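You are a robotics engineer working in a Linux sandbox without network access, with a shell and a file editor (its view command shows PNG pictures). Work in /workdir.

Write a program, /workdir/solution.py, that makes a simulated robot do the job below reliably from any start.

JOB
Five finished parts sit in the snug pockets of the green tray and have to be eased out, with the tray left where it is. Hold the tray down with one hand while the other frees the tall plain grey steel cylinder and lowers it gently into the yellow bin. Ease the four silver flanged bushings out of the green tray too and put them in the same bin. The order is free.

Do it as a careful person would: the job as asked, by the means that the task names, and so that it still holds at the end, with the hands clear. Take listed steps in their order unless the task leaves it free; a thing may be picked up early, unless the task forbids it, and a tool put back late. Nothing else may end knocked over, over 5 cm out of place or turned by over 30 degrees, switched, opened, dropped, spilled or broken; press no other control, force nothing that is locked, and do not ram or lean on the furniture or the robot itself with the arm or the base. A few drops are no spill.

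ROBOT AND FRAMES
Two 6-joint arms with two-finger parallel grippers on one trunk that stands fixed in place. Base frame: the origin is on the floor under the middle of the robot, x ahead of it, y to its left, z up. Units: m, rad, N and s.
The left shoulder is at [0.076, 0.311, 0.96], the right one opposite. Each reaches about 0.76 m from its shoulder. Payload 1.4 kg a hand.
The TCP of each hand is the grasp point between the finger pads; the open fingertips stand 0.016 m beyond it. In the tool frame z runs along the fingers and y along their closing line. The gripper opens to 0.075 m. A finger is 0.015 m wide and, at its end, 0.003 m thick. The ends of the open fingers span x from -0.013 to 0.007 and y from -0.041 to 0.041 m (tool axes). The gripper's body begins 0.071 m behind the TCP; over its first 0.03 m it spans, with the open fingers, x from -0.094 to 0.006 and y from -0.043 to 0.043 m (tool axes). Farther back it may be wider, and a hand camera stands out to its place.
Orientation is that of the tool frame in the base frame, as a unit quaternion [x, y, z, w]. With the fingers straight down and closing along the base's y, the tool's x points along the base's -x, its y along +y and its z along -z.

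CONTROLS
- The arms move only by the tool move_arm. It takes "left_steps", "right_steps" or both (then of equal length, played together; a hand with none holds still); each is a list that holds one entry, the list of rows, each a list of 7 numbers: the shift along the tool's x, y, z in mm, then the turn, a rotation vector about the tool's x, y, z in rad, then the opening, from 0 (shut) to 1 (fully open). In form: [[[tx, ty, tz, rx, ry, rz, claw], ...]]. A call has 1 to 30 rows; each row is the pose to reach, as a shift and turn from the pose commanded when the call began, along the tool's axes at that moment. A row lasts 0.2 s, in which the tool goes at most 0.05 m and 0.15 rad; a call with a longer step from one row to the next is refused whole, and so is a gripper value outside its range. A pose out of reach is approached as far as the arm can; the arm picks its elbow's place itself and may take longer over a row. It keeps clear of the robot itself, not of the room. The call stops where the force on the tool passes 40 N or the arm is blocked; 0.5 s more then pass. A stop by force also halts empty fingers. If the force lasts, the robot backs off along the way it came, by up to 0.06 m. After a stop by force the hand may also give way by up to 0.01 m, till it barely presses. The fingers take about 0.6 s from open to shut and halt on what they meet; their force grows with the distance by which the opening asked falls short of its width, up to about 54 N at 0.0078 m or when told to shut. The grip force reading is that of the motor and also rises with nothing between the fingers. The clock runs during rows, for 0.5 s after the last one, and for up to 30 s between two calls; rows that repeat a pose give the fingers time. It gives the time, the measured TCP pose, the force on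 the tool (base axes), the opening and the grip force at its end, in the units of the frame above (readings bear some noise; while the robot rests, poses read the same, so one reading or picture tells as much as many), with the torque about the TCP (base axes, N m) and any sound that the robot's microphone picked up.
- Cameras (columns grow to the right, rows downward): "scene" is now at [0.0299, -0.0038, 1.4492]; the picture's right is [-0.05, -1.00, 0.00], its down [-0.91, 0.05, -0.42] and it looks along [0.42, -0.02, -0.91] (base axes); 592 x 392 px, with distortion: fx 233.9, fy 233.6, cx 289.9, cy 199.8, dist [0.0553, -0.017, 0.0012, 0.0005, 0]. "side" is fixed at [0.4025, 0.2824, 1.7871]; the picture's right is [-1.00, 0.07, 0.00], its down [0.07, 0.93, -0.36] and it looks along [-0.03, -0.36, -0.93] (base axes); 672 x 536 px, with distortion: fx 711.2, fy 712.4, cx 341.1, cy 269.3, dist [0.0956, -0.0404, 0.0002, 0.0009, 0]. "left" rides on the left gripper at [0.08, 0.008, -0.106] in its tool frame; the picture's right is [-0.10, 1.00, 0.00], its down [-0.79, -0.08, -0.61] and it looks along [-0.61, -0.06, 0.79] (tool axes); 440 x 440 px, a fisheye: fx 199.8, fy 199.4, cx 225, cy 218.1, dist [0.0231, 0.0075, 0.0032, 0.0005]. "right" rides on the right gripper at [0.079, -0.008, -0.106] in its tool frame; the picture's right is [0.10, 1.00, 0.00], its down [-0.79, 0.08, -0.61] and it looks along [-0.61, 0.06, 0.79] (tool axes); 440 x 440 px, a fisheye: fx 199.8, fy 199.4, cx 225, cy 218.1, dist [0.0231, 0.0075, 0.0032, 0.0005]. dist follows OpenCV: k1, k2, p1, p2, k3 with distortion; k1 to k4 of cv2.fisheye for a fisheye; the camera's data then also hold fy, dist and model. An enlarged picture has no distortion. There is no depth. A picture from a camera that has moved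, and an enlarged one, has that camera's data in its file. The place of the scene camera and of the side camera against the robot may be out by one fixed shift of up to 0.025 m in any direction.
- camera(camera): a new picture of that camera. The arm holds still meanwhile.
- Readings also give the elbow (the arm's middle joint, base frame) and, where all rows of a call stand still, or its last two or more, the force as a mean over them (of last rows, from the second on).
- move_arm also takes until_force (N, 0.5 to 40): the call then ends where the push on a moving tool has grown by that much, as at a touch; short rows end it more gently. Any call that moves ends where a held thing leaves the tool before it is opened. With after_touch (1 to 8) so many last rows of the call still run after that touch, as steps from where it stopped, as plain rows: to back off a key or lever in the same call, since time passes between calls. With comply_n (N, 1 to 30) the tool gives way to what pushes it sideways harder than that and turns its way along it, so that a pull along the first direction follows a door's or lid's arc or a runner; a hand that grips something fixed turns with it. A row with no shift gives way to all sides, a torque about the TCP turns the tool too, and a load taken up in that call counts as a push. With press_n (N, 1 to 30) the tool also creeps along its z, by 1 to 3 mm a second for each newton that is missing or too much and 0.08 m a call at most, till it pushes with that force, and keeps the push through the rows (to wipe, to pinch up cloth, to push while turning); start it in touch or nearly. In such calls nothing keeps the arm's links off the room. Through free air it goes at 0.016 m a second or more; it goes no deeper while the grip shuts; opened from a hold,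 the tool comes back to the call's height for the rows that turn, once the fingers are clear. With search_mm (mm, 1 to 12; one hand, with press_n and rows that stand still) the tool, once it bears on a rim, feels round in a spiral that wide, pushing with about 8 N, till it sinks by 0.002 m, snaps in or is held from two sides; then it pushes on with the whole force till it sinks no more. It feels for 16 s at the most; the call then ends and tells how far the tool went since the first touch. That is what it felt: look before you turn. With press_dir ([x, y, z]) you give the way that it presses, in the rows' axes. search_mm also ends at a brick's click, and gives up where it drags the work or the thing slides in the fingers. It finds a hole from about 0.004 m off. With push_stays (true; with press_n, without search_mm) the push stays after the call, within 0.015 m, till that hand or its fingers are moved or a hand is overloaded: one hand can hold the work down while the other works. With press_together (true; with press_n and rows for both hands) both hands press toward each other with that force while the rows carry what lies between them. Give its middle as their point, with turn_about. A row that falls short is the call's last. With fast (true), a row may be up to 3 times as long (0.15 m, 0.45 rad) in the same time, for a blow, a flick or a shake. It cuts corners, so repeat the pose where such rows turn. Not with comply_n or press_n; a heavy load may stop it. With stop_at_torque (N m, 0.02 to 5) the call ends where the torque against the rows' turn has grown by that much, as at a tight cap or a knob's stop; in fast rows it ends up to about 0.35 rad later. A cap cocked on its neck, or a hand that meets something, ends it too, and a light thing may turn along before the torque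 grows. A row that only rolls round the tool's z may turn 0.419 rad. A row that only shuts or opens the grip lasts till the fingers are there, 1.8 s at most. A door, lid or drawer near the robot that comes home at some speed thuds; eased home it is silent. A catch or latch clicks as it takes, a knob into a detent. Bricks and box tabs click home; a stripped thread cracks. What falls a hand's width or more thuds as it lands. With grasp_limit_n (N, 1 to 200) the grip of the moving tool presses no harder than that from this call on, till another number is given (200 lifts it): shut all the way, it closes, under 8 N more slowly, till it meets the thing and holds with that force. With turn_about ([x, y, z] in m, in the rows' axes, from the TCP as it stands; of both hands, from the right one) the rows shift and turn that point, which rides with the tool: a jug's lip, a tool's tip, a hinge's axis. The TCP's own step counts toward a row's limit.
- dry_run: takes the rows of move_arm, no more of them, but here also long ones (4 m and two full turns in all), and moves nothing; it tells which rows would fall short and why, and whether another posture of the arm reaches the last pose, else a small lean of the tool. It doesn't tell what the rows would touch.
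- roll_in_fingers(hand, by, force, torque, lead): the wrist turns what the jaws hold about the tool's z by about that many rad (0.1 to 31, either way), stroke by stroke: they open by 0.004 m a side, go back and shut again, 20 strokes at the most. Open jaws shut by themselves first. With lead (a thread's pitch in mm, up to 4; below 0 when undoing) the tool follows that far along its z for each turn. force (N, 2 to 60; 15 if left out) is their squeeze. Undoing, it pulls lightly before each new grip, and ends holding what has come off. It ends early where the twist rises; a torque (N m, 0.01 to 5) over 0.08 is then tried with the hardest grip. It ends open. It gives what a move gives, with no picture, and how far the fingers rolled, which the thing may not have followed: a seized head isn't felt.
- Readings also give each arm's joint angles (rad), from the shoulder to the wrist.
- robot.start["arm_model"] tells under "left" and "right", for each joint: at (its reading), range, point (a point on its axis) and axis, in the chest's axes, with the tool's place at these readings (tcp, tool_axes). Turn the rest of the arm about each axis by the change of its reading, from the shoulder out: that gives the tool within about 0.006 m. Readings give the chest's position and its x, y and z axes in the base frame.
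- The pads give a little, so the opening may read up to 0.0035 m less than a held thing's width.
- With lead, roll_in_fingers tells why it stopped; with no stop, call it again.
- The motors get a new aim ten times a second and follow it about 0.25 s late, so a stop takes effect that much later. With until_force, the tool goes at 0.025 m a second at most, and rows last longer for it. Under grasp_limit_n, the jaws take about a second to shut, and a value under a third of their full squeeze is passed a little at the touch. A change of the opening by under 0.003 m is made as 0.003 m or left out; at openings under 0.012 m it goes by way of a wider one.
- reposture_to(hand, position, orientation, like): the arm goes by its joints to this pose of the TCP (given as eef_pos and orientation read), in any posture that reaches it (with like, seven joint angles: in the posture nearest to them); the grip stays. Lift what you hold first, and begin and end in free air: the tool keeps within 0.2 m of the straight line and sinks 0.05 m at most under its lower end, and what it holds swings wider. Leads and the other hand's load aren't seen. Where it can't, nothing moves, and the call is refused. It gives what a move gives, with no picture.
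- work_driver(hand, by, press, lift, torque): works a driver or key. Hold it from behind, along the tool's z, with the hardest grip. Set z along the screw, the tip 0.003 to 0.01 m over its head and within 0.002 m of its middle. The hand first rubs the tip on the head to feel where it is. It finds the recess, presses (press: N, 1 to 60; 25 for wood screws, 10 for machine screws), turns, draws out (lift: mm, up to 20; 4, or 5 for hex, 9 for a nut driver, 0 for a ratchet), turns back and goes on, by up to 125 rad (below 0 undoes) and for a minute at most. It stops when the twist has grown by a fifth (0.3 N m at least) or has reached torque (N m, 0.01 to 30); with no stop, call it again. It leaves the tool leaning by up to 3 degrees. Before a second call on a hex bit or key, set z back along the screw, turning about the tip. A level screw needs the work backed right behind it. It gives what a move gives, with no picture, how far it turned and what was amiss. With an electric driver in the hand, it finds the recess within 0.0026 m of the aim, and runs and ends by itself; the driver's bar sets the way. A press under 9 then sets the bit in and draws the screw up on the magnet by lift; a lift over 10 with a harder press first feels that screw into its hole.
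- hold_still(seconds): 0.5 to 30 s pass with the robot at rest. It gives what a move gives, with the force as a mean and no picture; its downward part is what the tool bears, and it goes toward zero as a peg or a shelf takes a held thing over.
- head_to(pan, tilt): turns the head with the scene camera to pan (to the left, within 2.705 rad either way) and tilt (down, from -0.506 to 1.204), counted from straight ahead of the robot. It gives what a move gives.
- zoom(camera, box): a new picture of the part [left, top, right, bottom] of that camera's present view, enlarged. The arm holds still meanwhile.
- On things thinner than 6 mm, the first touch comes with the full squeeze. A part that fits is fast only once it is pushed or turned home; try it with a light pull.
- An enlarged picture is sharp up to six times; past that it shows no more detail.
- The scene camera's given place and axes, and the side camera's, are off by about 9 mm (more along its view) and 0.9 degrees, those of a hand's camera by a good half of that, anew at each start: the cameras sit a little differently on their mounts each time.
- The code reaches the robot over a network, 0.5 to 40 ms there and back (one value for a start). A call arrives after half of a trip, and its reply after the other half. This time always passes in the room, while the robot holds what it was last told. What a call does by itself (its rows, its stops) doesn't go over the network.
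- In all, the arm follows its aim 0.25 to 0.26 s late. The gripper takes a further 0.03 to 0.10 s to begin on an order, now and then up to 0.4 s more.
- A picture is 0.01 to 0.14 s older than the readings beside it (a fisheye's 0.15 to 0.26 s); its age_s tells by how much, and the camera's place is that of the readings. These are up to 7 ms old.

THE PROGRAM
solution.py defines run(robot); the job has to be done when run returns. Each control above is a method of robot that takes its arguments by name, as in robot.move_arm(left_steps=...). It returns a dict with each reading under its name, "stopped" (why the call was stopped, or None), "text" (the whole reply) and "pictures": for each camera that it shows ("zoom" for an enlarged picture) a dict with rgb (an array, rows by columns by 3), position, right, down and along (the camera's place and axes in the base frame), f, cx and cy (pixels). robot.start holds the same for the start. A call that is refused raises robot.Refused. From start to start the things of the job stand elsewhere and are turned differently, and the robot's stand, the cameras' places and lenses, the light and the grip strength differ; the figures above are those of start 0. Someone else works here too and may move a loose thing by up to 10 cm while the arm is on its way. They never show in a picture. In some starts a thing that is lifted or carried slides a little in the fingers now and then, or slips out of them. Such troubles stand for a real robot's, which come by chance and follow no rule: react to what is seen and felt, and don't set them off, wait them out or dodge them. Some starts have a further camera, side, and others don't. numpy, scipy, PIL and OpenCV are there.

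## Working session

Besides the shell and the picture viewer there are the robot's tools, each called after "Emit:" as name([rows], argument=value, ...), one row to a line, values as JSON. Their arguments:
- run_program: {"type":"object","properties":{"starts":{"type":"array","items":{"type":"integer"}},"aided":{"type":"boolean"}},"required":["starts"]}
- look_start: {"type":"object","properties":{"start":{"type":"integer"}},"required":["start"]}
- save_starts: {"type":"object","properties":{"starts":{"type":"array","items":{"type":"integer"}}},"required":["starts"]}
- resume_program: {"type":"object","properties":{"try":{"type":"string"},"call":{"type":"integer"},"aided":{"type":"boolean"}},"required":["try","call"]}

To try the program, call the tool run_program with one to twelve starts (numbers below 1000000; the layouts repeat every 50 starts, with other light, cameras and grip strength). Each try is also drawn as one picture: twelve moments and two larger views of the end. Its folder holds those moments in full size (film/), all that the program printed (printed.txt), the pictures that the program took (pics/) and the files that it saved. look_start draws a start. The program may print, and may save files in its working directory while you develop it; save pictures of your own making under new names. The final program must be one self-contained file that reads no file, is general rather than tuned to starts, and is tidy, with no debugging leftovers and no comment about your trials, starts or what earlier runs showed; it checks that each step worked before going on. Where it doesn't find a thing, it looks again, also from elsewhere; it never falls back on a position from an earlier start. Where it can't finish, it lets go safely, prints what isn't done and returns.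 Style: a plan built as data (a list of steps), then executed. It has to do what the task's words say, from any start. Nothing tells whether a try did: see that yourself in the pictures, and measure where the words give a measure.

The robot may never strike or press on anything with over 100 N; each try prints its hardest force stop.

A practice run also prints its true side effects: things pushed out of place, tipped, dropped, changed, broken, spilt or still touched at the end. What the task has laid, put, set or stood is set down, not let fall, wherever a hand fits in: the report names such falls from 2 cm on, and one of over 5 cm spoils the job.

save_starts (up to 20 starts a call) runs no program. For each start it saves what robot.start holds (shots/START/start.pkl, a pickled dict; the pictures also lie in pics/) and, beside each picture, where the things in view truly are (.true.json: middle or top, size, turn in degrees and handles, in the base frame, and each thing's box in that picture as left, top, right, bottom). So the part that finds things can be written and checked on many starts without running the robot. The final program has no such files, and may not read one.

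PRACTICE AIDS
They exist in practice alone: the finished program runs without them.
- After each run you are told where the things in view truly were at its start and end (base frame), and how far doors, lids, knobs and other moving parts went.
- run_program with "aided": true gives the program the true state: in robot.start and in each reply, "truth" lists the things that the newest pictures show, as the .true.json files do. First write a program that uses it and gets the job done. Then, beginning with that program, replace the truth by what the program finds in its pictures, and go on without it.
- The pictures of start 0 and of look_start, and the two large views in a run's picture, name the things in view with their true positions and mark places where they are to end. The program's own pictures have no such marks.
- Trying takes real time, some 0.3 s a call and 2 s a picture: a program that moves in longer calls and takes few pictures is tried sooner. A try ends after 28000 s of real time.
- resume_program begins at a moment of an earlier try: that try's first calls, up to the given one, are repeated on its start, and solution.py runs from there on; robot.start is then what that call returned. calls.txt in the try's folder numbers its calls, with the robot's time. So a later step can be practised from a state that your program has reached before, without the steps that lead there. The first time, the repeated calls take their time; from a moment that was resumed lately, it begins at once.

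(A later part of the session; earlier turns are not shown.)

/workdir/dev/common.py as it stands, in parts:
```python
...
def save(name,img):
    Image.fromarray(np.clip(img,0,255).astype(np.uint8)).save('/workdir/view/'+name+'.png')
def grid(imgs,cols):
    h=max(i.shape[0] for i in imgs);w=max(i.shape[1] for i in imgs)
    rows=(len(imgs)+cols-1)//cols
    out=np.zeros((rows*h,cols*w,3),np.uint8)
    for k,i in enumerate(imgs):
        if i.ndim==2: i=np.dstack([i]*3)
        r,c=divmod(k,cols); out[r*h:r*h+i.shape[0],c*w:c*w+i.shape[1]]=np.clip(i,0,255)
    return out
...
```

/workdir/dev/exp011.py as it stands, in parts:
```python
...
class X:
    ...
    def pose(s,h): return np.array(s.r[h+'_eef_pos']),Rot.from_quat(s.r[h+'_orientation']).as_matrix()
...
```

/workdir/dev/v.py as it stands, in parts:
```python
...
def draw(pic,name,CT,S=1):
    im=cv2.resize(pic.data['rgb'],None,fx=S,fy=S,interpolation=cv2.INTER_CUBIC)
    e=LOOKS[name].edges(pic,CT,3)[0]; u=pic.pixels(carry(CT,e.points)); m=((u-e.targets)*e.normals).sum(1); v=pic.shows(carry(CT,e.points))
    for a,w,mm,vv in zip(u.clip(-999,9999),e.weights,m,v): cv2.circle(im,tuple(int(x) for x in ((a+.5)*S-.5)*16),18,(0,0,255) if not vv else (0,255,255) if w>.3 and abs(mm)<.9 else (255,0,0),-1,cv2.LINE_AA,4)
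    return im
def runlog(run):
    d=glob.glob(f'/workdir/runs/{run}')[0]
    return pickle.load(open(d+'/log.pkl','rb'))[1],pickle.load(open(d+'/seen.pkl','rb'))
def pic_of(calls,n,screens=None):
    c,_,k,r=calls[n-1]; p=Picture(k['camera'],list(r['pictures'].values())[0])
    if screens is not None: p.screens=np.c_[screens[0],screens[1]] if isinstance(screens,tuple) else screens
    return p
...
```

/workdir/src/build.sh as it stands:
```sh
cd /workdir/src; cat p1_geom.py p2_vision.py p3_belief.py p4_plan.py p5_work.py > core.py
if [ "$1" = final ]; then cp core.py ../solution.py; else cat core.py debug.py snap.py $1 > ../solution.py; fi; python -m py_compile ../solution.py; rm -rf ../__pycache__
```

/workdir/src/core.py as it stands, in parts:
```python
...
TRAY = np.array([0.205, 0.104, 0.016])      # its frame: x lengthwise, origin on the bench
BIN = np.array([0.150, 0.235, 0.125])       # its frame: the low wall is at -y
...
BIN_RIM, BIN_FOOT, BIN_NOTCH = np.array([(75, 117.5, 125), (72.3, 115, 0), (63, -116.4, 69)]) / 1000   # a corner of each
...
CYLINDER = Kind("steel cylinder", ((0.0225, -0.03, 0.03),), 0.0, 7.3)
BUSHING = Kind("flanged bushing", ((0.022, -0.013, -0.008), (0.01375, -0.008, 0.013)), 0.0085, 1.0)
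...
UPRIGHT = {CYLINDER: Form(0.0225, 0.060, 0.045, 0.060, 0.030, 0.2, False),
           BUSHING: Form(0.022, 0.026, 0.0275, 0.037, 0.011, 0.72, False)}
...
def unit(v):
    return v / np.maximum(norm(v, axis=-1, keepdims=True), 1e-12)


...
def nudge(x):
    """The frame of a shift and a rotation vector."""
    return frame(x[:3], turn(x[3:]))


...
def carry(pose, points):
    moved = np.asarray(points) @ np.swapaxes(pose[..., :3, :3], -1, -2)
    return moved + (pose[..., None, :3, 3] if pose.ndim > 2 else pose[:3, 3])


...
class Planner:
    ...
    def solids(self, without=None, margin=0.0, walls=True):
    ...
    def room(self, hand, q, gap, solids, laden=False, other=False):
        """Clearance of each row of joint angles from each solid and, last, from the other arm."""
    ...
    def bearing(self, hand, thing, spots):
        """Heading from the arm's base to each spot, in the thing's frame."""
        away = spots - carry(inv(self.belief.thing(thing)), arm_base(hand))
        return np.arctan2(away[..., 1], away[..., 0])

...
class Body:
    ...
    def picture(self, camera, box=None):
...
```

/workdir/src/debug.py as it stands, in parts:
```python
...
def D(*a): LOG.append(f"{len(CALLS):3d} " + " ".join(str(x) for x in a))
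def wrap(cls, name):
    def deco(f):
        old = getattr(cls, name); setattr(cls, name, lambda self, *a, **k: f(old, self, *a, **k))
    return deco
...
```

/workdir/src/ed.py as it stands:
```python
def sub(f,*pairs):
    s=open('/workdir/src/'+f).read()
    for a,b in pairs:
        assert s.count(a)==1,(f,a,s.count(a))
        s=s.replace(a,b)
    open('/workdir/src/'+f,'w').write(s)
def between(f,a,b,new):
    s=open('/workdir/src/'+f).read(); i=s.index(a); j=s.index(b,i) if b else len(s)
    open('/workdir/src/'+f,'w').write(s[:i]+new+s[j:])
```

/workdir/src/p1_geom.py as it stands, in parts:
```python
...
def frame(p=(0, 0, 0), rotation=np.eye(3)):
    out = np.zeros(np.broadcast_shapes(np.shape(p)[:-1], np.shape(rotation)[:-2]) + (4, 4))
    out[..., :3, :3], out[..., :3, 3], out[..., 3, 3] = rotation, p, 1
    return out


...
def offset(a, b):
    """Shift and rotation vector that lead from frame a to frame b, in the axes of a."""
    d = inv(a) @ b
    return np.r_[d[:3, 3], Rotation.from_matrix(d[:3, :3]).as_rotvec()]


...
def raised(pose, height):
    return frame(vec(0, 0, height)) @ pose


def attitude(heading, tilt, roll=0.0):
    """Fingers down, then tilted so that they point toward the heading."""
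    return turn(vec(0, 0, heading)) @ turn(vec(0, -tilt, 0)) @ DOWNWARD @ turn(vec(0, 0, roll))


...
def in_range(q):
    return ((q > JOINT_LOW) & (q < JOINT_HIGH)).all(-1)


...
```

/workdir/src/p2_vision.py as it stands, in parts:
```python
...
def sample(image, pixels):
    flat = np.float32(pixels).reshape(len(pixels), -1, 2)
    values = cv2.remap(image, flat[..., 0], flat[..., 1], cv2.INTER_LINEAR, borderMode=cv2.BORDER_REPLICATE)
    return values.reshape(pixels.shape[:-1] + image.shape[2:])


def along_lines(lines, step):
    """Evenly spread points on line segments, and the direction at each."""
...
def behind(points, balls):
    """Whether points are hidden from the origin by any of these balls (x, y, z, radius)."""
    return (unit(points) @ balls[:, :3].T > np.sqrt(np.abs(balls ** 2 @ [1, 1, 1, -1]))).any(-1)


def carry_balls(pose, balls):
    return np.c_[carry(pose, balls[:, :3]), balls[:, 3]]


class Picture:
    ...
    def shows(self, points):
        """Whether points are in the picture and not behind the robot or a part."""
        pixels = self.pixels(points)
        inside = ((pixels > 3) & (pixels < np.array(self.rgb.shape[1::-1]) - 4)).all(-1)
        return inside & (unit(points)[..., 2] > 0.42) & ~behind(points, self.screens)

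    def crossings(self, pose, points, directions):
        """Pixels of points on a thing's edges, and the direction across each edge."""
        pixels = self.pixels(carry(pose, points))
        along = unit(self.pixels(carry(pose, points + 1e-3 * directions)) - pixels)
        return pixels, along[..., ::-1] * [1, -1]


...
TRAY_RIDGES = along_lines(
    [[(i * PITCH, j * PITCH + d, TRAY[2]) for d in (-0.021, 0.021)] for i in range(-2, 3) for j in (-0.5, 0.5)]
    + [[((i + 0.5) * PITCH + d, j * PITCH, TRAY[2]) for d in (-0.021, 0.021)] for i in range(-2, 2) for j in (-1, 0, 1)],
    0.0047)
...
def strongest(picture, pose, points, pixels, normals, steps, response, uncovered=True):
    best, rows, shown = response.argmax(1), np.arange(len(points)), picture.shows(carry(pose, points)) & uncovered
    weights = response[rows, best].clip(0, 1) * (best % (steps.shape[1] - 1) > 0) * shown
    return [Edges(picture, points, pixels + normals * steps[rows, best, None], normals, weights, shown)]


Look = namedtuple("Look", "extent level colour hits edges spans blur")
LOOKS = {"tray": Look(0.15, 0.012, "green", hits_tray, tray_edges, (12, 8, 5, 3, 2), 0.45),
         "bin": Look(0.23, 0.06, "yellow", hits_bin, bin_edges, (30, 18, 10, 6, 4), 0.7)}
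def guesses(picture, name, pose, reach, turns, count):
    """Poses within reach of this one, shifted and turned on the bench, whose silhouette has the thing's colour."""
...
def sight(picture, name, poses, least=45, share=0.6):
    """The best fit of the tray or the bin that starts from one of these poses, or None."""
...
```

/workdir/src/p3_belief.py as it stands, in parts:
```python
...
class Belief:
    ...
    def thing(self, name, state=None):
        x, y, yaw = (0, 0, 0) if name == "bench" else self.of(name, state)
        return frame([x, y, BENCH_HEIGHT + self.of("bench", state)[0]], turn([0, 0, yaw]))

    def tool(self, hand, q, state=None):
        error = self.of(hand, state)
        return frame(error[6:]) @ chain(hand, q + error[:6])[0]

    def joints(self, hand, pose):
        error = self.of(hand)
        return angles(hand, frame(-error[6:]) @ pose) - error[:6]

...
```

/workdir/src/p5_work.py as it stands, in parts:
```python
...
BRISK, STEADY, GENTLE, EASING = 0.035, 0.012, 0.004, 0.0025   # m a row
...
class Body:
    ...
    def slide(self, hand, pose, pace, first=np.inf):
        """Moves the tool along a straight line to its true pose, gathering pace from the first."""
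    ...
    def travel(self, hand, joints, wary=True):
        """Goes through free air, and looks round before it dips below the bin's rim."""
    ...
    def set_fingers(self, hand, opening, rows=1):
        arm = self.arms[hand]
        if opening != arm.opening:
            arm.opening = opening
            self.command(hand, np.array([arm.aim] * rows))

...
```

```bash
cd /workdir/src && cp p2_vision.py /tmp/p2_old.py && cp core.py /tmp/core_old.py && cat > /tmp/e.py <<'EOF'
from ed import *
between('p2_vision.py','RIM, FOOT = (','def strongest(','''

def corners(corner):
    return [np.multiply(corner, (x, y, 1)) for x, y in ((1, -1), (1, 1), (-1, 1), (-1, -1))]


def loop(points):
    return [*itertools.pairwise(points + points[:1])]


TOP, BASE = corners(TRAY * [0.5, 0.5, 1]), corners(TRAY * [0.5, 0.5, 0])
TRAY_FACES = ConvexHull(TOP + BASE).equations
TRAY_EDGES = along_lines([*loop(TOP), *loop(BASE), *zip(TOP, BASE)], 0.006)
RIM, FOOT = corners(BIN_RIM), corners(BIN_FOOT)
NOTCH = [(-BIN_NOTCH[0], *RIM[0][1:]), BIN_NOTCH * (-1, 1, 1), BIN_NOTCH, (BIN_NOTCH[0], *RIM[0][1:])]
BIN_FACES = ConvexHull(RIM + FOOT).equations
BIN_EDGES = along_lines([*itertools.pairwise(RIM + NOTCH), *loop(FOOT),
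                         *(np.stack([RIM, FOOT], 1) * (0.988, 0.992, 1))], 0.007)


def pierce(faces, eye, through):
    """Where sight lines enter and leave a convex hull, in shares of the way to these points."""
    slopes = (through - eye) @ faces[:, :3].T + 1e-12
    shares = -(eye @ faces[:, :3].T + faces[:, 3]) / slopes
    return np.where(slopes < 0, shares, 0).max(1), np.where(slopes > 0, shares, np.inf).min(1)


def hits_tray(eye, through):
    """Whether sight lines, given in the tray's frame, meet it."""
    return np.less(*pierce(TRAY_FACES, eye, through))


def hits_bin(eye, through, beyond=True):
    """Whether sight lines, given in the bin's frame, meet its walls or its floor before, or also beyond, these points."""
    def open_at(share):
        x, y, z = (eye + share[:, None] * (through - eye)).T
        in_notch = (y < 0) & (np.abs(x) < BIN_NOTCH[0]) & (z > BIN_NOTCH[2])
        return (share <= 0) | (share > (np.inf if beyond else 0.97)) | (z > BIN[2] - 1e-6) | in_notch

    enter, leave = pierce(BIN_FACES, eye, through)
    return (enter < leave) & ~(open_at(enter) & open_at(leave))


def outline(edges, hits, pose):
    """Points and directions of the edges that bound a thing in a view, and a step of 1 mm outward at each."""
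    points, directions = edges
    eye = inv(pose)[:3, 3]
    aside = 0.001 * unit(np.cross(points - eye, directions))
    outward = 1.0 * hits(eye, points - 2 * aside) - hits(eye, points + 2 * aside)
    rim = np.flatnonzero(outward) if outward.any() else [0]
    return points[rim], directions[rim], aside[rim] * outward[rim, None]


def outline_edges(picture, pose, span, colour, bounds):
    """The border of a colour, sought within span mm of an outline."""
    points, directions, aside = bounds
    pixels, normals = picture.crossings(pose, points, directions)
    per_mm = ((picture.pixels(carry(pose, points + aside)) - pixels) * normals).sum(1)[:, None]
    normals = normals * np.sign(per_mm)
    steps = np.linspace(-1, 1, 61) * np.maximum(span * np.abs(per_mm), 2)

    def read(image, shift):
        return sample(image, pixels[:, None] + (steps + shift)[..., None] * normals[:, None])

    contrast = norm(read(picture.rgb, -0.8) - read(picture.rgb, 0.8), axis=-1)
    response = contrast * (read(colour, -2.5) - read(colour, 3.5))
    return strongest(picture, pose, points, pixels, normals, steps, (response - 5) / 25)


def bin_edges(picture, pose, span):
    return outline_edges(picture, pose, span, picture.yellow, outline(BIN_EDGES, hits_bin, pose))


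def bin_missing(picture, pose):
    """Whether the colours on both sides of its outline show that the bin is not at this pose."""
    points, _, aside = outline(BIN_EDGES, hits_bin, pose)
    probes = np.vstack([points - 15 * aside, points + 15 * aside])
    shown = picture.shows(carry(pose, probes))
    wrong = (sample(picture.yellow, picture.pixels(carry(pose, probes))) > 0.5) != hits_bin(inv(pose)[:3, 3], probes)
    return (wrong & shown).sum() > 12 + 0.25 * shown.sum()


def tray_edges(picture, pose, span):
    """The bright tops of the tray's walls, sought within span mm of the pose; in wide spans, its outline too."""
    points, directions = TRAY_RIDGES
    pixels, normals = picture.crossings(pose, points, directions)
    beside = picture.pixels(carry(pose, points + 1e-3 * directions[:, [1, 0, 2]]))
    per_mm = np.abs(((beside - pixels) * normals).sum(1))[:, None]
    steps = np.linspace(-1, 1, 41) * np.maximum(span * per_mm, 1.5)

    def read(image, shift=0.0):
        return sample(image, pixels[:, None] + (steps + shift)[..., None] * normals[:, None])

    top = (read(picture.brightness, 0.75 * per_mm) + read(picture.brightness, -0.75 * per_mm)) / 2
    flanks = [(top - read(picture.brightness, side * np.maximum(1.5 * per_mm + 1.3, 2))).clip(0) for side in (1, -1)]
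    response = np.sqrt(flanks[0] * flanks[1]) * read(picture.green)
    uncovered = (sample(picture.yellow, pixels) < 0.5) & ~behind(carry(pose, points), carry_balls(pose, picture.cargo))
    edges = strongest(picture, pose, points, pixels, normals, steps, (response - 0.04) / 0.12, uncovered)
    if span > 4:
        edges += outline_edges(picture, pose, span, picture.green, outline(TRAY_EDGES, hits_tray, pose))
    return edges


''')
EOF
PYTHONPATH=. python /tmp/e.py; bash build.sh; cd ../dev; cat > t10.py <<'EOF'
from v import *
if len(sys.argv)>1 and sys.argv[1]=='old': exec(open('/tmp/core_old.py').read())
if len(sys.argv)>2: exec(sys.argv[2])
rng=np.random.default_rng(0); res=[]; t0=time.time()
for d in sorted(glob.glob('/workdir/runs/02[69]_*')):
    run=d[14:]; calls,seen=runlog(run)
    for e in seen:
        if e['name']!='tray' or e['mount'] is None or not e['parts']: continue
        x=e['after']
        if run=='029_start60' and e['call']==46: x=x@nudge(np.array([11,-17,-10.5,18,-31,-10])/1000)
        elif not e['ok']: continue
        eye=inv(x)[:3,3]; el=np.degrees(np.arcsin(eye[2]/norm(eye)))
        if el>36 or rng.random()<.4 and e['call']!=46: continue
        p=pic_of(calls,e['call'],e['screens']); cam=e['world']; T=cam@e['after']
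        cargo=np.array([np.r_[m+a*UPRIGHT[k].height*z,UPRIGHT[k].width*.55] for n,on,m,a in e['parts'] for k in [CYLINDER if n[0]=='s' else BUSHING] if on!='bin' for z in(-.1,.25)])
        p.cargo=carry_balls(inv(T),cargo); robot=p.screens[cdist(p.screens[:,:3],carry(e['before'],p.cargo[:,:3])).min(1)>.004]
        for k in range(2):
            y=nudge(rng.normal(0,1,6)*([.006]*3+[.02]*3))@x; p.screens=np.vstack([robot,carry_balls(y,p.cargo)])
            near=[y]+guesses(p,'tray',y,0.03,np.radians([-5,0,5]),1)
            s=sight(p,'tray',near,20,.72) or sight(p,'tray',near)
            err=s and norm((inv(s.pose)@inv(e['mount'])-inv(x)@inv(e['mount']))[:3,3])
            res.append(np.nan if not s else err)
r=np.array(res); print(len(r),'unseen',np.isnan(r).sum(),'>3mm',(r>.003).sum(),'>6mm',(r>.006).sum(),'>12mm',(r>.012).sum(),'%.0fs'%(time.time()-t0))
EOF
export OMP_NUM_THREADS=1 OPENBLAS_NUM_THREADS=1; (python t10.py old > o1.txt 2>&1 &  python t10.py new > o2.txt 2>&1; wait); tail -n3 o1.txt o2.txt
```

```text
==> o1.txt <==
220 unseen 30 >3mm 11 >6mm 5 >12mm 2 24s

==> o2.txt <==
220 unseen 6 >3mm 14 >6mm 8 >12mm 2 30s
```

```bash
cd /workdir/dev; export OMP_NUM_THREADS=1 OPENBLAS_NUM_THREADS=1; for sp in "(12,10,8,5,3,2)" "(16,12,8,5,5,3,2)" "(12,8,5,3,2,2)" "(12,8,5,5,3,3,2)"; do python t10.py new "LOOKS['tray']=LOOKS['tray']._replace(spans=$sp)" | sed "s/^/$sp /" & [ $(jobs -r | wc -l) -ge 2 ] && wait; done; wait; sed -i "s/^            res.append(np.nan if not s else err)/            res.append(np.nan if not s else err)\n            if not s or err>.005: print(run,e['call'],'el %.0f d %.2f'%(el,norm(eye)),s and (s.matched,round(s.share,2),round(err*1000),np.sqrt(np.diag(s.cover))*1000))/" t10.py; python t10.py new
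```

```text
(12,10,8,5,3,2) 220 unseen 5 >3mm 15 >6mm 9 >12mm 1 33s
(16,12,8,5,5,3,2) 220 unseen 4 >3mm 15 >6mm 8 >12mm 0 37s
(12,8,5,3,2,2) 220 unseen 6 >3mm 15 >6mm 7 >12mm 1 33s
(12,8,5,5,3,3,2) 220 unseen 6 >3mm 17 >6mm 6 >12mm 2 40s
026_start44 237 el 15 d 0.22 (np.int64(97), np.float64(0.67), 51, array([ 3.5,  2. ,  0.9,  7.2,  6.2, 14.9]))
026_start62 127 el 21 d 0.53 (np.int64(70), np.float64(0.76), 9, array([ 6.2,  8.6,  3.9, 16.6, 13.3, 29.4]))
026_start62 127 el 21 d 0.53 (np.int64(91), np.float64(0.83), 7, array([ 6.8,  7.1,  3.6, 14. , 11.8, 25. ]))
026_start62 151 el 21 d 0.53 (np.int64(87), np.float64(0.78), 6, array([ 7.8,  8.9,  3.9, 15.4, 13.7, 29.7]))
026_start62 151 el 21 d 0.53 (np.int64(74), np.float64(0.81), 8, array([ 7.8,  9.3,  4.2, 17.1, 14.1, 31.5]))
026_start62 187 el 26 d 0.54 (np.int64(101), np.float64(0.84), 8, array([ 5.5,  7.2,  4. , 15.6, 13.2, 21.3]))
026_start62 199 el 21 d 0.52 (np.int64(99), np.float64(0.82), 13, array([ 7.3,  6.2,  3.8, 13.3, 12. , 22.6]))
026_start62 227 el 17 d 0.58 None
026_start62 227 el 17 d 0.58 None
026_start62 297 el 21 d 0.53 (np.int64(75), np.float64(0.83), 6, array([ 8.2,  8.5,  4.2, 15.7, 14.1, 27.5]))
026_start62 297 el 21 d 0.53 (np.int64(82), np.float64(0.81), 10, array([ 6.8,  8.1,  3.8, 15.7, 12.8, 27.4]))
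029_start54 84 el 17 d 0.17 None
029_start60 46 el 29 d 0.26 None
029_start60 46 el 29 d 0.26 None
029_start76 122 el 34 d 0.13 None
220 unseen 6 >3mm 14 >6mm 8 >12mm 2 31s
```

```bash
cd /workdir/dev; cat > a.py <<'EOF'
from v import *
calls,seen=runlog('029_start60'); e=[e for e in seen if e['call']==46][0]
p=pic_of(calls,46,e['screens']); x=e['before']; T=e['world']@x
cargo=np.array([np.r_[m+a*UPRIGHT[k].height*z,UPRIGHT[k].width*.55] for n,on,m,a in e['parts'] for k in [CYLINDER if n[0]=='s' else BUSHING] if on!='bin' for z in(-.1,.25)])
p.cargo=carry_balls(inv(T),cargo)
s=sight(p,'tray',[x]+guesses(p,'tray',x,0.03,np.radians([-5,0,5]),1),0,0); print(s.matched,s.share,offset(x,s.pose)*1000)
c=(slice(160,720),slice(720,1640))
save('a',grid([draw(p,'tray',s.pose,4)[c],cv2.resize(p.data['rgb'],None,fx=4,fy=4,interpolation=cv2.INTER_CUBIC)[c]],2))
EOF
python a.py
```

```text
51 0.85 [  5.5   3.4   8.2 -11.6 -26.7 -14.3]
```

View /workdir/view/a.png

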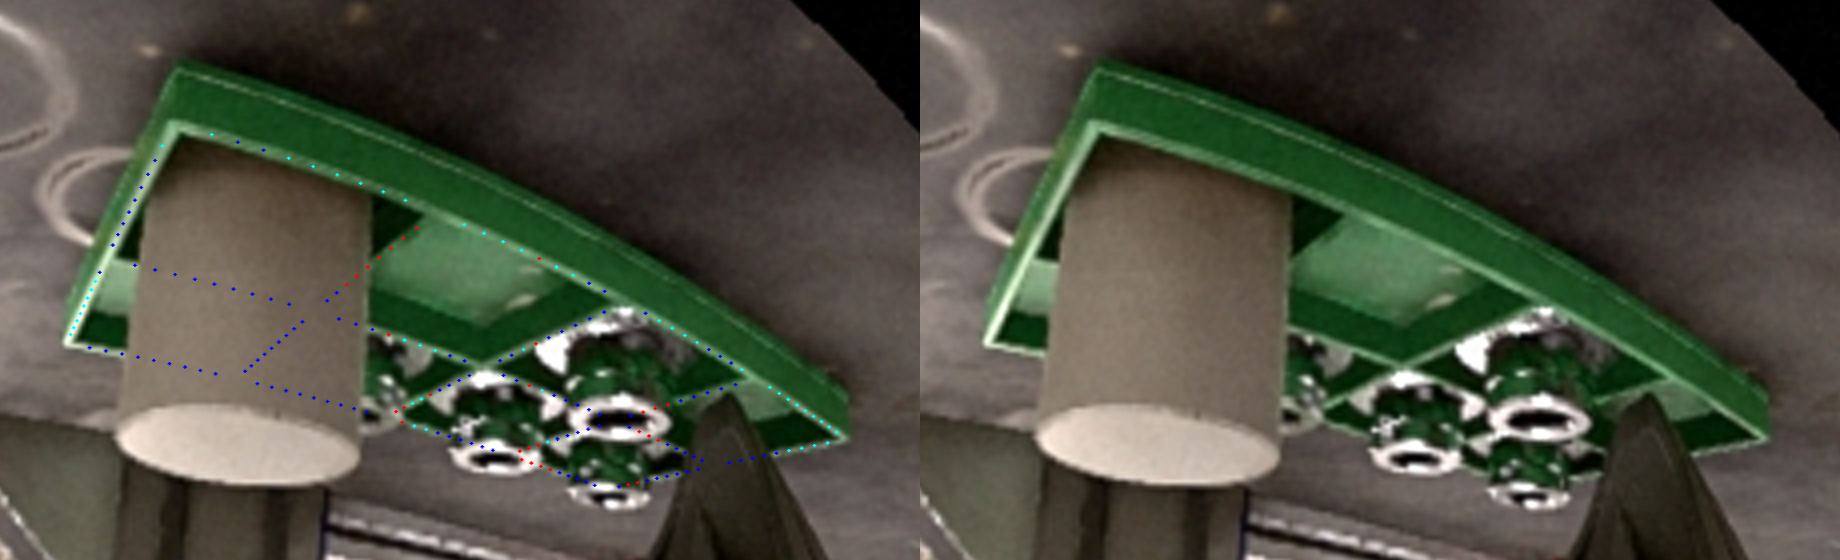

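```bash
cd /workdir/src && sed -i 's/tray_edges, (12, 8, 5, 3, 2), 0.45/tray_edges, (14, 10, 7, 5, 3, 2), 0.45/' p2_vision.py && cat > topple.py <<'EOF'

DICE = np.random.default_rng(); DROPS = {}
@wrap(Worker, "pick")
def _(old, s, part, x):
    old(s, part, x); DROPS[part] = n = DROPS.get(part, 0) + 1
    if n == 1:
        h = x.hand; a, b = s.tool(h)[:3, 3], s.belief.thing("bin")[:3, 3]
        for k in range(3000):
            p = a + (b - a) * DICE.random() + DICE.normal(0, .02, 3); p[2] = .715 + DICE.uniform(.06, .09)
            tilt = x.tilt + DICE.choice([-1, 1]) * DICE.uniform(1.1 - k / 6000, 1.4)
            q = s.belief.joints(h, frame(p, attitude(s.planner.bearing(h, "bench", p) + DICE.normal(0, .5), tilt)))
            if in_range(q) and s.planner.room(h, q, .06, s.planner.solids(), True, True).min() > .012: break
        else: return
        s.travel(h, q); D("INJECT", p, tilt - x.tilt); s.arms[h].load = 0; s.arms[h].part = None; s.arms[h].opening = .075
        s.slide(h, raised(s.tool(h), .05), STEADY); s.arms[h].part = part; s.set_fingers(h, 0.0, 3)
EOF
bash build.sh topple.py
```

```text
(no output)
```

Emit:
run_program(starts=[101,107,114], aided=true)

```text
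start 101: the program ran to its end; ended at 999 s after 463 calls; force stops 0; side effects: none; picture: runs/032_start101/film.png
truly, at the start (base frame, m): pocket tray middle [0.427, 0.08, 0.723], turned -90.0 degrees; steel blank middle [0.402, 0.004, 0.749], turned -90.0 degrees; parts bin middle [0.396, -0.267, 0.777], turned 73.0 degrees; flanged bushing middle [0.402, 0.105, 0.732], turned -90.0 degrees; flanged bushing middle [0.452, 0.105, 0.732], turned -90.0 degrees; flanged bushing middle [0.452, 0.055, 0.732], turned -90.0 degrees; flanged bushing middle [0.452, 0.156, 0.732], turned -90.0 degrees; reject tray middle [0.564, 0.42, 0.735], turned -90.0 degrees
truly, at the end (base frame, m): pocket tray middle [0.429, 0.078, 0.723], turned -90.0 degrees; steel blank middle [0.336, -0.246, 0.749], turned -75.0 degrees; parts bin middle [0.396, -0.267, 0.777], turned 73.0 degrees; flanged bushing middle [0.413, -0.316, 0.732], turned -44.0 degrees; flanged bushing middle [0.44, -0.232, 0.732], turned 73.0 degrees; flanged bushing middle [0.398, -0.266, 0.732], turned -50.0 degrees; flanged bushing middle [0.473, -0.29, 0.732], turned -43.0 degrees
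truly, parts that move: bench scale tare button slides from 0 (shut) to 2 (open) mm: -0 at the start, -0 to -0 on the way, -0 at the end; gauge lifting lever turns from 0 (shut) to 60 (open) degrees: 0 at the start, 0 to 0 on the way, 0 at the end; gauge power button slides from 0 (shut) to 3 (open) mm: -0 at the start, -0 to -0 on the way, -0 at the end; gauge plunger slides from 0 (shut) to 21 (open) mm: -0 at the start, -0 to -0 on the way, -0 at the end
put part 1 of 5 into the bin: the right arm stopped short: stopped in row 15 (right hand): the arm was blocked; the commanded pose is now the measured one
put part 2 of 5 into the bin: the flanged bushing slipped out of the right hand
put part 2 of 5 into the bin: the right hand missed the flanged bushing
put part 3 of 5 into the bin: the flanged bushing slipped out of the right hand
put part 4 of 5 into the bin: the flanged bushing slipped out of the right hand
put part 5 of 5 into the bin: the flanged bushing slipped out of the right hand
All five parts are in the bin.

start 107: the program ran to its end; ended at 952 s after 426 calls; force stops 0; side effects: flanged bushing was let fall 4 cm into its place; picture: runs/032_start107/film.png
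truly, at the start (base frame, m): pocket tray middle [0.487, 0.08, 0.723], turned -90.0 degrees; steel blank middle [0.462, 0.004, 0.749], turned -90.0 degrees; parts bin middle [0.451, -0.293, 0.777], turned -114.0 degrees; flanged bushing middle [0.462, 0.105, 0.732], turned -90.0 degrees; flanged bushing middle [0.512, 0.105, 0.732], turned -90.0 degrees; flanged bushing middle [0.512, 0.055, 0.732], turned -90.0 degrees; flanged bushing middle [0.512, 0.156, 0.732], turned -90.0 degrees
truly, at the end (base frame, m): pocket tray middle [0.489, 0.08, 0.723], turned -90.0 degrees; steel blank middle [0.395, -0.286, 0.749], turned -128.0 degrees; parts bin middle [0.468, -0.319, 0.777], turned -115.0 degrees; flanged bushing middle [0.467, -0.364, 0.732], turned -56.0 degrees; flanged bushing middle [0.464, -0.306, 0.737], turned -78.0 degrees; flanged bushing middle [0.521, -0.242, 0.733], turned 63.0 degrees; flanged bushing middle [0.52, -0.362, 0.732], turned -115.0 degrees
truly, parts that move: bench scale tare button slides from 0 (shut) to 2 (open) mm: -0 at the start, -0 to -0 on the way, -0 at the end; gauge lifting lever turns from 0 (shut) to 60 (open) degrees: 0 at the start, 0 to 0 on the way, 0 at the end; gauge plunger slides from 0 (shut) to 21 (open) mm: -0 at the start, -0 to -0 on the way, -0 at the end; gauge power button slides from 0 (shut) to 3 (open) mm: -0 at the start, -0 to -0 on the way, -0 at the end
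put part 1 of 5 into the bin: the bin has been moved
put part 1 of 5 into the bin: the right arm stopped short: stopped in row 18 (right hand): the arm was blocked; the commanded pose is now the measured one
put part 2 of 5 into the bin: the flanged bushing slipped out of the right hand
put part 2 of 5 into the bin: the flanged bushing slipped out of the right hand
put part 3 of 5 into the bin: the flanged bushing slipped out of the right hand
put part 4 of 5 into the bin: the flanged bushing slipped out of the right hand
put part 5 of 5 into the bin: no hand can take a part on toward the bin
All five parts are in the bin.

start 114: the program ran to its end; ended at 2892 s after 1129 calls; force stops 0; side effects: none; picture: runs/032_start114/film.png
truly, at the start (base frame, m): pocket tray middle [0.52, 0.122, 0.723], turned -90.0 degrees; steel blank middle [0.495, 0.046, 0.749], turned -90.0 degrees; parts bin middle [0.494, -0.321, 0.777], turned 173.0 degrees; flanged bushing middle [0.495, 0.147, 0.732], turned -90.0 degrees; flanged bushing middle [0.545, 0.147, 0.732], turned -90.0 degrees; flanged bushing middle [0.545, 0.097, 0.732], turned -90.0 degrees; flanged bushing middle [0.545, 0.198, 0.732], turned -90.0 degrees
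truly, at the end (base frame, m): pocket tray middle [0.521, 0.123, 0.723], turned -90.0 degrees; steel blank middle [0.443, -0.301, 0.742], turned -96.0 degrees; parts bin middle [0.476, -0.318, 0.777], turned 176.0 degrees; flanged bushing middle [0.464, -0.237, 0.732], turned -37.0 degrees; flanged bushing middle [0.509, -0.354, 0.737], turned 171.0 degrees; flanged bushing middle [0.469, -0.401, 0.732], turned -29.0 degrees; flanged bushing middle [0.519, -0.272, 0.732], turned 92.0 degrees
truly, parts that move: bench scale tare button slides from 0 (shut) to 2 (open) mm: -0 at the start, -0 to -0 on the way, -0 at the end; gauge lifting lever turns from 0 (shut) to 60 (open) degrees: 0 at the start, 0 to 0 on the way, 0 at the end; gauge power button slides from 0 (shut) to 3 (open) mm: -0 at the start, -0 to -0 on the way, -0 at the end; gauge plunger slides from 0 (shut) to 21 (open) mm: -0 at the start, -0 to -0 on the way, -0 at the end
put part 1 of 5 into the bin: the steel cylinder slipped out of the right hand
put part 2 of 5 into the bin: the bin has been moved
put part 2 of 5 into the bin: the flanged bushing slipped out of the right hand
put part 3 of 5 into the bin: the flanged bushing slipped out of the right hand
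put part 4 of 5 into the bin: the flanged bushing slipped out of the right hand
put part 4 of 5 into the bin: the flanged bushing slipped out of the left hand
put part 4 of 5 into the bin: the flanged bushing is not to be seen
put part 4 of 5 into the bin: the flanged bushing is not to be seen
put part 4 of 5 into the bin: the flanged bushing is not to be seen
put part 4 of 5 into the bin: the flanged bushing is not to be seen
put part 4 of 5 into the bin: the flanged bushing is not to be seen
put part 5 of 5 into the bin: no hand can take a part on toward the bin
put part 5 of 5 into the bin: no hand can take a part on toward the bin
put part 5 of 5 into the bin: no hand can take a part on toward the bin
put part 5 of 5 into the bin: no hand can take a part on toward the bin
put part 5 of 5 into the bin: no hand can take a part on toward the bin
put part 5 of 5 into the bin: no hand can take a part on toward the bin
All five parts are in the bin.
```

```bash
cd /workdir/dev; for s in 101 107; do echo == $s; grep "INJECT\|FOUND\|SETBACK\|PUT\|ROUTE\|TRUTH ('par" ../runs/032_start$s/dbg.txt | sed 's/flanged //; s/  */ /g; s/tray \[[0-9. -]*\]$//' | cut -c1-190; done
```

```text
== 101
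 2 TRUTH ('par', (0.396, -0.267, 0.777), 73.0, 0)
 29 ROUTE steel cylinder tray | left tray [-75.8 -25.2 4. ] tilt 25 side 0 cost 2.4 | right tray [ 75.8 -25.2 4. ] tilt 0 side 0 cost 0.4 | right bin [ 0. 66. 4.] tilt 0 side 0 cost 1.2 8.6s
 54 SETBACK the right arm stopped short: stopped in row 15 (right hand): the arm was blocked; the commanded pose is now the measured one
 75 PUT steel cylinder right bin [ 0. 66. 4.] tilt 0 lean 0 cost 1.1 margin 10.0 believed [ 1.8 63.1 34. ]
 76 ROUTE bushing tray | left tray [-75.8 -25.2 4. ] tilt 35 side -25 cost 3.1 | right tray [25.2 25.2 4. ] tilt 20 side 0 cost 1.8 | right bin [-41. -33. 4.] tilt 20 side 0 cost 1.1 17.0s
105 INJECT [ 0.4 -0.1 0.8] -1.0577762891462965
109 SETBACK the bushing slipped out of the right hand
132 FOUND bushing bench [ 443.2 -163.7 726.6] [ 443.2 -163.7 13.5] tilt 1 
133 ROUTE bushing bench | right bench [ 443.5 -163.7 0.5] tilt -10 side -1 cost 0.7 | right bin [20.5 16.5 4. ] tilt -10 side 10 cost 0.9 5.8s
146 SETBACK the right hand missed the bushing
167 FOUND bushing bench [ 509.3 -146. 725. ] [ 509.3 -146. 11.8] tilt 1 
168 ROUTE bushing bench | right bench [ 509.1 -145.9 -1.2] tilt 10 side 0 cost 0.4 | right bin [0. 0. 4.] tilt 10 side 0 cost 1.1 6.5s
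200 PUT bushing right bin [0. 0. 4.] tilt 10 lean 10 cost 1.1 margin 14.9 believed [ 0.3 -0.9 17. ]
201 ROUTE bushing tray | left tray [-75.8 -25.2 4. ] tilt 52 side -45 cost 5.1 | right tray [-25.2 -25.2 4. ] tilt 20 side 0 cost 1.8 | right bin [-41. -33. 4.] tilt 20 side 0 cost 1.3 14.1s
228 INJECT [ 0.4 -0.1 0.8] -1.0237876004536806
232 SETBACK the bushing slipped out of the right hand
253 FOUND bushing bench [ 369.4 -161.5 726.7] [ 369.4 -161.5 13.8] tilt 1 
254 ROUTE bushing bench | right bench [ 369.4 -161.7 0.8] tilt -10 side -1 cost 2.4 | right bin [-41. -33. 4.] tilt -10 side 0 cost 1.2 4.7s
286 PUT bushing right bin [-41. -33. 4.] tilt -10 lean 10 cost 1.2 margin 9.5 believed [-41. -33. 17.]
287 ROUTE bushing tray | left tray [-75.8 -25.2 4. ] tilt 35 side -25 cost 3.6 | right tray [-25.2 25.2 4. ] tilt 40 side 0 cost 2.6 | right bin [ 20.5 -49.5 4. ] tilt 40 side 10 cost 2.0 15
313 INJECT [ 0.4 -0.1 0.8] -1.119133631101628
317 SETBACK the bushing slipped out of the right hand
338 FOUND bushing bench [ 374.5 -138.9 726.3] [ 374.5 -138.9 13.3] tilt 2 
339 ROUTE bushing bench | right bench [ 374.7 -139.3 0.3] tilt -10 side -1 cost 0.6 | right bin [ 41. -33. 4.] tilt -10 side 0 cost 2.2 2.8s
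373 PUT bushing right bin [ 41. -33. 4.] tilt -10 lean 10 cost 2.2 margin 2.1 believed [ 40.5 -33.8 17. ]
374 ROUTE bushing tray | left tray [-75.8 -25.2 4. ] tilt 52 side -45 cost 5.4 | right tray [-75.8 25.2 4. ] tilt 30 side 0 cost 1.8 | right bin [ 0. -66. 4.] tilt 30 side 0 cost 1.1 12.2s
402 INJECT [ 0.4 -0.1 0.8] -1.1846394328420724
406 SETBACK the bushing slipped out of the right hand
430 FOUND bushing bench [ 438.2 -127.3 726.7] [ 438.2 -127.3 13.8] tilt 1 
431 ROUTE bushing bench | right bench [ 438.4 -127.6 0.8] tilt 10 side -1 cost 0.4 | right bin [ 0. -82.5 4. ] tilt 10 side 0 cost 1.2 2.9s
462 PUT bushing right bin [ 0. -82.5 4. ] tilt 10 lean 10 cost 1.2 margin 6.7 believed [ -0.7 -83.1 17. ]
== 107
 2 TRUTH ('par', (0.451, -0.293, 0.777), -114.0, 0)
 18 TRUTH ('par', (0.469, -0.318, 0.777), -115.0, 0)
 28 SETBACK the bin has been moved
 29 ROUTE steel cylinder tray | left tray [-75.8 -25.2 4. ] tilt 25 side -19 cost 2.5 | right tray [ 75.8 -25.2 4. ] tilt 10 side 0 cost 0.4 | right bin [ 0. -82.5 4. ] tilt 10 side 0 cost 2
 56 SETBACK the right arm stopped short: stopped in row 18 (right hand): the arm was blocked; the commanded pose is now the measured one
 79 PUT steel cylinder right bin [ 0. -82.5 4. ] tilt 10 lean 0 cost 3.0 margin 10.0 believed [ 1.6 -83. 34. ]
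 80 ROUTE bushing tray | left tray [-75.8 -25.2 4. ] tilt 25 side -19 cost 0.6 | right tray [25.2 25.2 4. ] tilt 30 side 0 cost 2.2 | right bin [-20.5 -33. 4. ] tilt 30 side 10 cost 2.1 10.5
 98 INJECT [ 0.5 -0.2 0.8] -0.908390074357583
102 SETBACK the bushing slipped out of the right hand
110 TRUTH ('par', (0.468, -0.319, 0.777), -115.0, 0)
123 FOUND bushing bench [ 526.3 -254.6 729.5] [ 526.3 -254.6 14.7] tilt 155 
124 ROUTE bushing bench 5.2s
124 ROUTE bushing tray | left tray [-75.8 -25.2 4. ] tilt 52 side -45 cost 5.0 | right tray [-25.2 -25.2 4. ] tilt 30 side 0 cost 1.9 | right bin [-20.5 -33. 4. ] tilt 30 side 10 cost 2.1 11
151 INJECT [ 0.4 -0. 0.8] -1.1357116128623663
155 SETBACK the bushing slipped out of the right hand
178 FOUND bushing bench [363.5 5.8 722.7] [363.5 5.8 8. ] tilt 4 
179 ROUTE bushing bench 5.2s
179 ROUTE bushing bench | right bench [364.4 5.5 -5. ] tilt 0 side -0 cost 0.6 | right bin [41. 16.5 4. ] tilt 0 side 0 cost 1.2 5.1s
210 PUT bushing right bin [41. 16.5 4. ] tilt 0 lean 0 cost 1.2 margin 7.0 believed [40.2 17. 17. ]
211 ROUTE bushing bench 4.3s
211 ROUTE bushing tray | left tray [-75.8 -25.2 4. ] tilt 35 side -25 cost 3.5 | right tray [-25.2 25.2 4. ] tilt 48 side 0 cost 3.0 | right bin [ 0. 82.5 4. ] tilt 48 side 0 cost 2.6 12.6s
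236 INJECT [ 0.5 -0.2 0.8] -1.2462402829537935
240 SETBACK the bushing slipped out of the right hand
287 FOUND bushing bench [ 479.3 -184.1 734.5] [ 479.3 -184.1 19.7] tilt 113 
288 ROUTE bushing bench 3.6s
288 ROUTE bushing bench | right bench [ 474.6 -201.8 3.6] tilt 10 side 0 cost 0.7 | right bin [-20.5 -33. 4. ] tilt 10 side 10 cost 2.6 3.7s
322 PUT bushing right bin [-20.5 -33. 4. ] tilt 10 lean 10 cost 2.6 margin 4.5 believed [-20.4 -32. 25. ]
323 ROUTE bushing bench 2.6s
323 ROUTE bushing tray | left tray [-75.8 -25.2 4. ] tilt 52 side -45 cost 5.4 | right tray [-75.8 25.2 4. ] tilt 48 side 0 cost 2.4 | right bin [ 0. 82.5 4. ] tilt 48 side 0 cost 2.6 8.6s
350 INJECT [ 0.5 -0.1 0.8] -1.0806782751940112
354 SETBACK the bushing slipped out of the right hand
376 FOUND bushing bench [ 428.9 -116.2 727.9] [ 428.9 -116.2 13.2] tilt 2 
377 ROUTE bushing bench 2.3s
377 ROUTE bushing bench | right bench [ 429.1 -116.6 0.2] tilt 20 side -2 cost 0.4 | right bin [20.5 66. 4. ] tilt 20 side -10 cost 2.5 2.8s
410 PUT bushing right bin [20.5 66. 4. ] tilt 20 lean 10 cost 2.5 margin 1.4 believed [20.3 66.2 17. ]
411 ROUTE bushing bench 1.7s
411 SETBACK no hand can take a part on toward the bin
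426 FOUND bushing bin [ 402.2 -303.1 765.1] [ 1.9 -81.3 50.3] tilt 178 
```

```bash
cd /workdir/dev; for s in 114; do echo == $s; grep "INJECT\|FOUND\|SETBACK\|PUT\|ROUTE\|TRUTH ('par" ../runs/032_start$s/dbg.txt | sed 's/flanged //; s/  */ /g; s/tray \[[0-9. -]*\]$//' | cut -c1-190; done
```

```text
== 114
 2 TRUTH ('par', (0.494, -0.321, 0.777), 173.0, 0)
 27 ROUTE steel cylinder tray | left tray [-75.8 -25.2 4. ] tilt 25 side 0 cost 2.2 | right tray [ 75.8 -25.2 4. ] tilt 48 side 0 cost 1.8 | right bin [ 0. 82.5 4. ] tilt 48 side 0 cost 4.4 
 57 INJECT [ 0.5 -0.1 0.8] -1.313497139875643
 61 SETBACK the steel cylinder slipped out of the right hand
 82 FOUND steel cylinder bench [ 473. -141.8 737.5] [ 473. -141.8 22.7] tilt 90 
 83 ROUTE steel cylinder bench | right bench [ 473. -141.9 0.2] tilt 0 side 0 cost 0.8 | right bin [ 41. -16.5 4. ] tilt 0 side 0 cost 1.1 7.1s
104 TRUTH ('par', (0.49, -0.32, 0.777), 174.0, 0)
107 TRUTH ('par', (0.484, -0.319, 0.777), 175.0, 0)
115 PUT steel cylinder right bin [ 41. -16.5 4. ] tilt 0 lean 0 cost 0.9 margin 7.0 believed [ 41.5 -14.2 26.5]
116 TRUTH ('par', (0.475, -0.318, 0.777), 176.0, 0)
116 SETBACK the bin has been moved
117 ROUTE bushing tray | left tray [-75.8 -25.2 4. ] tilt 25 side -19 cost 2.8 | right tray [25.2 25.2 4. ] tilt 40 side 0 cost 2.3 | right bin [ 0. 49.5 4. ] tilt 40 side 0 cost 2.5 7.4s
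145 INJECT [ 0.5 -0.1 0.8] -1.0071295432596064
149 SETBACK the bushing slipped out of the right hand
172 FOUND bushing bench [ 501.1 -153.5 730.3] [ 501.1 -153.5 14. ] tilt 2 
173 ROUTE bushing bench | right bench [ 501.6 -153.4 1. ] tilt 0 side -2 cost 0.4 | right bin [ 0. 82.5 4. ] tilt 0 side 0 cost 1.5 4.3s
207 PUT bushing right bin [ 0. 82.5 4. ] tilt 0 lean 0 cost 1.5 margin 7.7 believed [-0.4 82.4 17. ]
208 TRUTH ('par', (0.476, -0.318, 0.777), 176.0, 0)
208 ROUTE bushing tray | left tray [-75.8 -25.2 4. ] tilt 52 side -45 cost 5.0 | right tray [-25.2 -25.2 4. ] tilt 40 side 0 cost 2.3 | right bin [-41. 33. 4.] tilt 40 side 20 cost 4.2 7.7s
237 INJECT [ 0.5 -0.1 0.8] -0.8483409787861257
241 SETBACK the bushing slipped out of the right hand
264 FOUND bushing bench [378.4 -37.5 728.3] [378.4 -37.5 12.6] tilt 178 
265 ROUTE bushing bench | right bench [378.5 -37.9 -0.4] tilt 30 side -1 cost 0.5 | right bin [ 20.5 -82.5 4. ] tilt 30 side 10 cost 7.0 3.3s
298 PUT bushing right bin [ 20.5 -82.5 4. ] tilt 30 lean 10 cost 7.0 margin 1.5 believed [ 18.2 -82.4 17. ]
299 ROUTE bushing tray | left tray [-75.8 -25.2 4. ] tilt 45 side -31 cost 4.6 | right tray [-25.2 25.2 4. ] tilt 48 side 0 cost 2.8 | right bin [-41. 16.5 4. ] tilt 48 side 20 cost 4.6 6.6s
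328 INJECT [ 0.5 -0.1 0.8] -0.9867237819516367
332 SETBACK the bushing slipped out of the right hand
383 FOUND bushing bench [ 487.2 -101. 733.6] [ 487.2 -101. 18.3] tilt 114 
384 ROUTE bushing bench 2.5s
384 ROUTE bushing tray | right tray [ 75.8 -25.2 4. ] tilt 25 side 19 cost 2.1 | left tray [-75.8 25.2 4. ] tilt 20 side 0 cost 1.6 | left bench [465.5 -24.8 0. ] tilt 20 side 0 cost 9.8 4.4
410 INJECT [0.5 0.2 0.8] 0.963812629231682
414 SETBACK the bushing slipped out of the left hand
474 SETBACK the bushing is not to be seen
538 SETBACK the bushing is not to be seen
588 SETBACK the bushing is not to be seen
648 SETBACK the bushing is not to be seen
702 SETBACK the bushing is not to be seen
714 FOUND bushing bench [603.9 178.3 737. ] [603.9 178.3 21.7] tilt 22 
715 ROUTE bushing bench 2.4s
715 ROUTE bushing bench | left bench [599.1 178.2 9.7] tilt 48 side -1 cost 0.5 | left bench [480.8 -27.5 0. ] tilt 48 side 0 cost 10.7 2.7s
741 PUT bushing left bench [480.8 -27.5 0. ] tilt 48 lean 0 cost 10.7 margin 12.2 believed [483.8 -29.1 13. ]
742 ROUTE bushing bench 2.3s
742 ROUTE bushing bench | right bench [483.8 -29.1 0. ] tilt 30 side 0 cost 0.7 | right bin [-41. -49.5 4. ] tilt 30 side 20 cost 3.6 2.7s
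775 PUT bushing right bin [-41. -49.5 4. ] tilt 30 lean 21 cost 3.6 margin 2.5 believed [-42.7 -49.7 17. ]
776 ROUTE bushing bench 1.9s
776 SETBACK no hand can take a part on toward the bin
842 FOUND bushing bench [488.4 -99.1 733. ] [488.4 -99.1 17.7] tilt 111 
843 ROUTE bushing bench 1.7s
843 SETBACK no hand can take a part on toward the bin
904 FOUND bushing bench [488. -98.8 733.2] [488. -98.8 17.9] tilt 112 
905 ROUTE bushing bench 2.1s
905 SETBACK no hand can take a part on toward the bin
924 FOUND bushing bench [ 489.4 -101.2 732.1] [ 489.4 -101.2 16.8] tilt 113 
925 ROUTE bushing bench 2.6s
925 SETBACK no hand can take a part on toward the bin
985 FOUND bushing bench [488.3 -98.2 733.4] [488.3 -98.2 18.1] tilt 111 
986 ROUTE bushing bench 2.5s
986 SETBACK no hand can take a part on toward the bin
1044 FOUND bushing bench [488. -98.8 733.7] [488. -98.8 18.4] tilt 111 
1045 ROUTE bushing bench 2.6s
1045 SETBACK no hand can take a part on toward the bin
1094 FOUND bushing bench [489.3 -97.5 730. ] [489.3 -97.5 14.7] tilt 33 
1095 ROUTE bushing bench | right bench [ 491.2 -104.3 3.8] tilt 40 side -1 cost 0.5 | right bin [-41. 33. 4.] tilt 40 side 20 cost 4.2 2.8s
1128 PUT bushing right bin [-41. 33. 4.] tilt 40 lean 23 cost 4.2 margin 0.4 believed [-42.9 32.2 17. ]
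```

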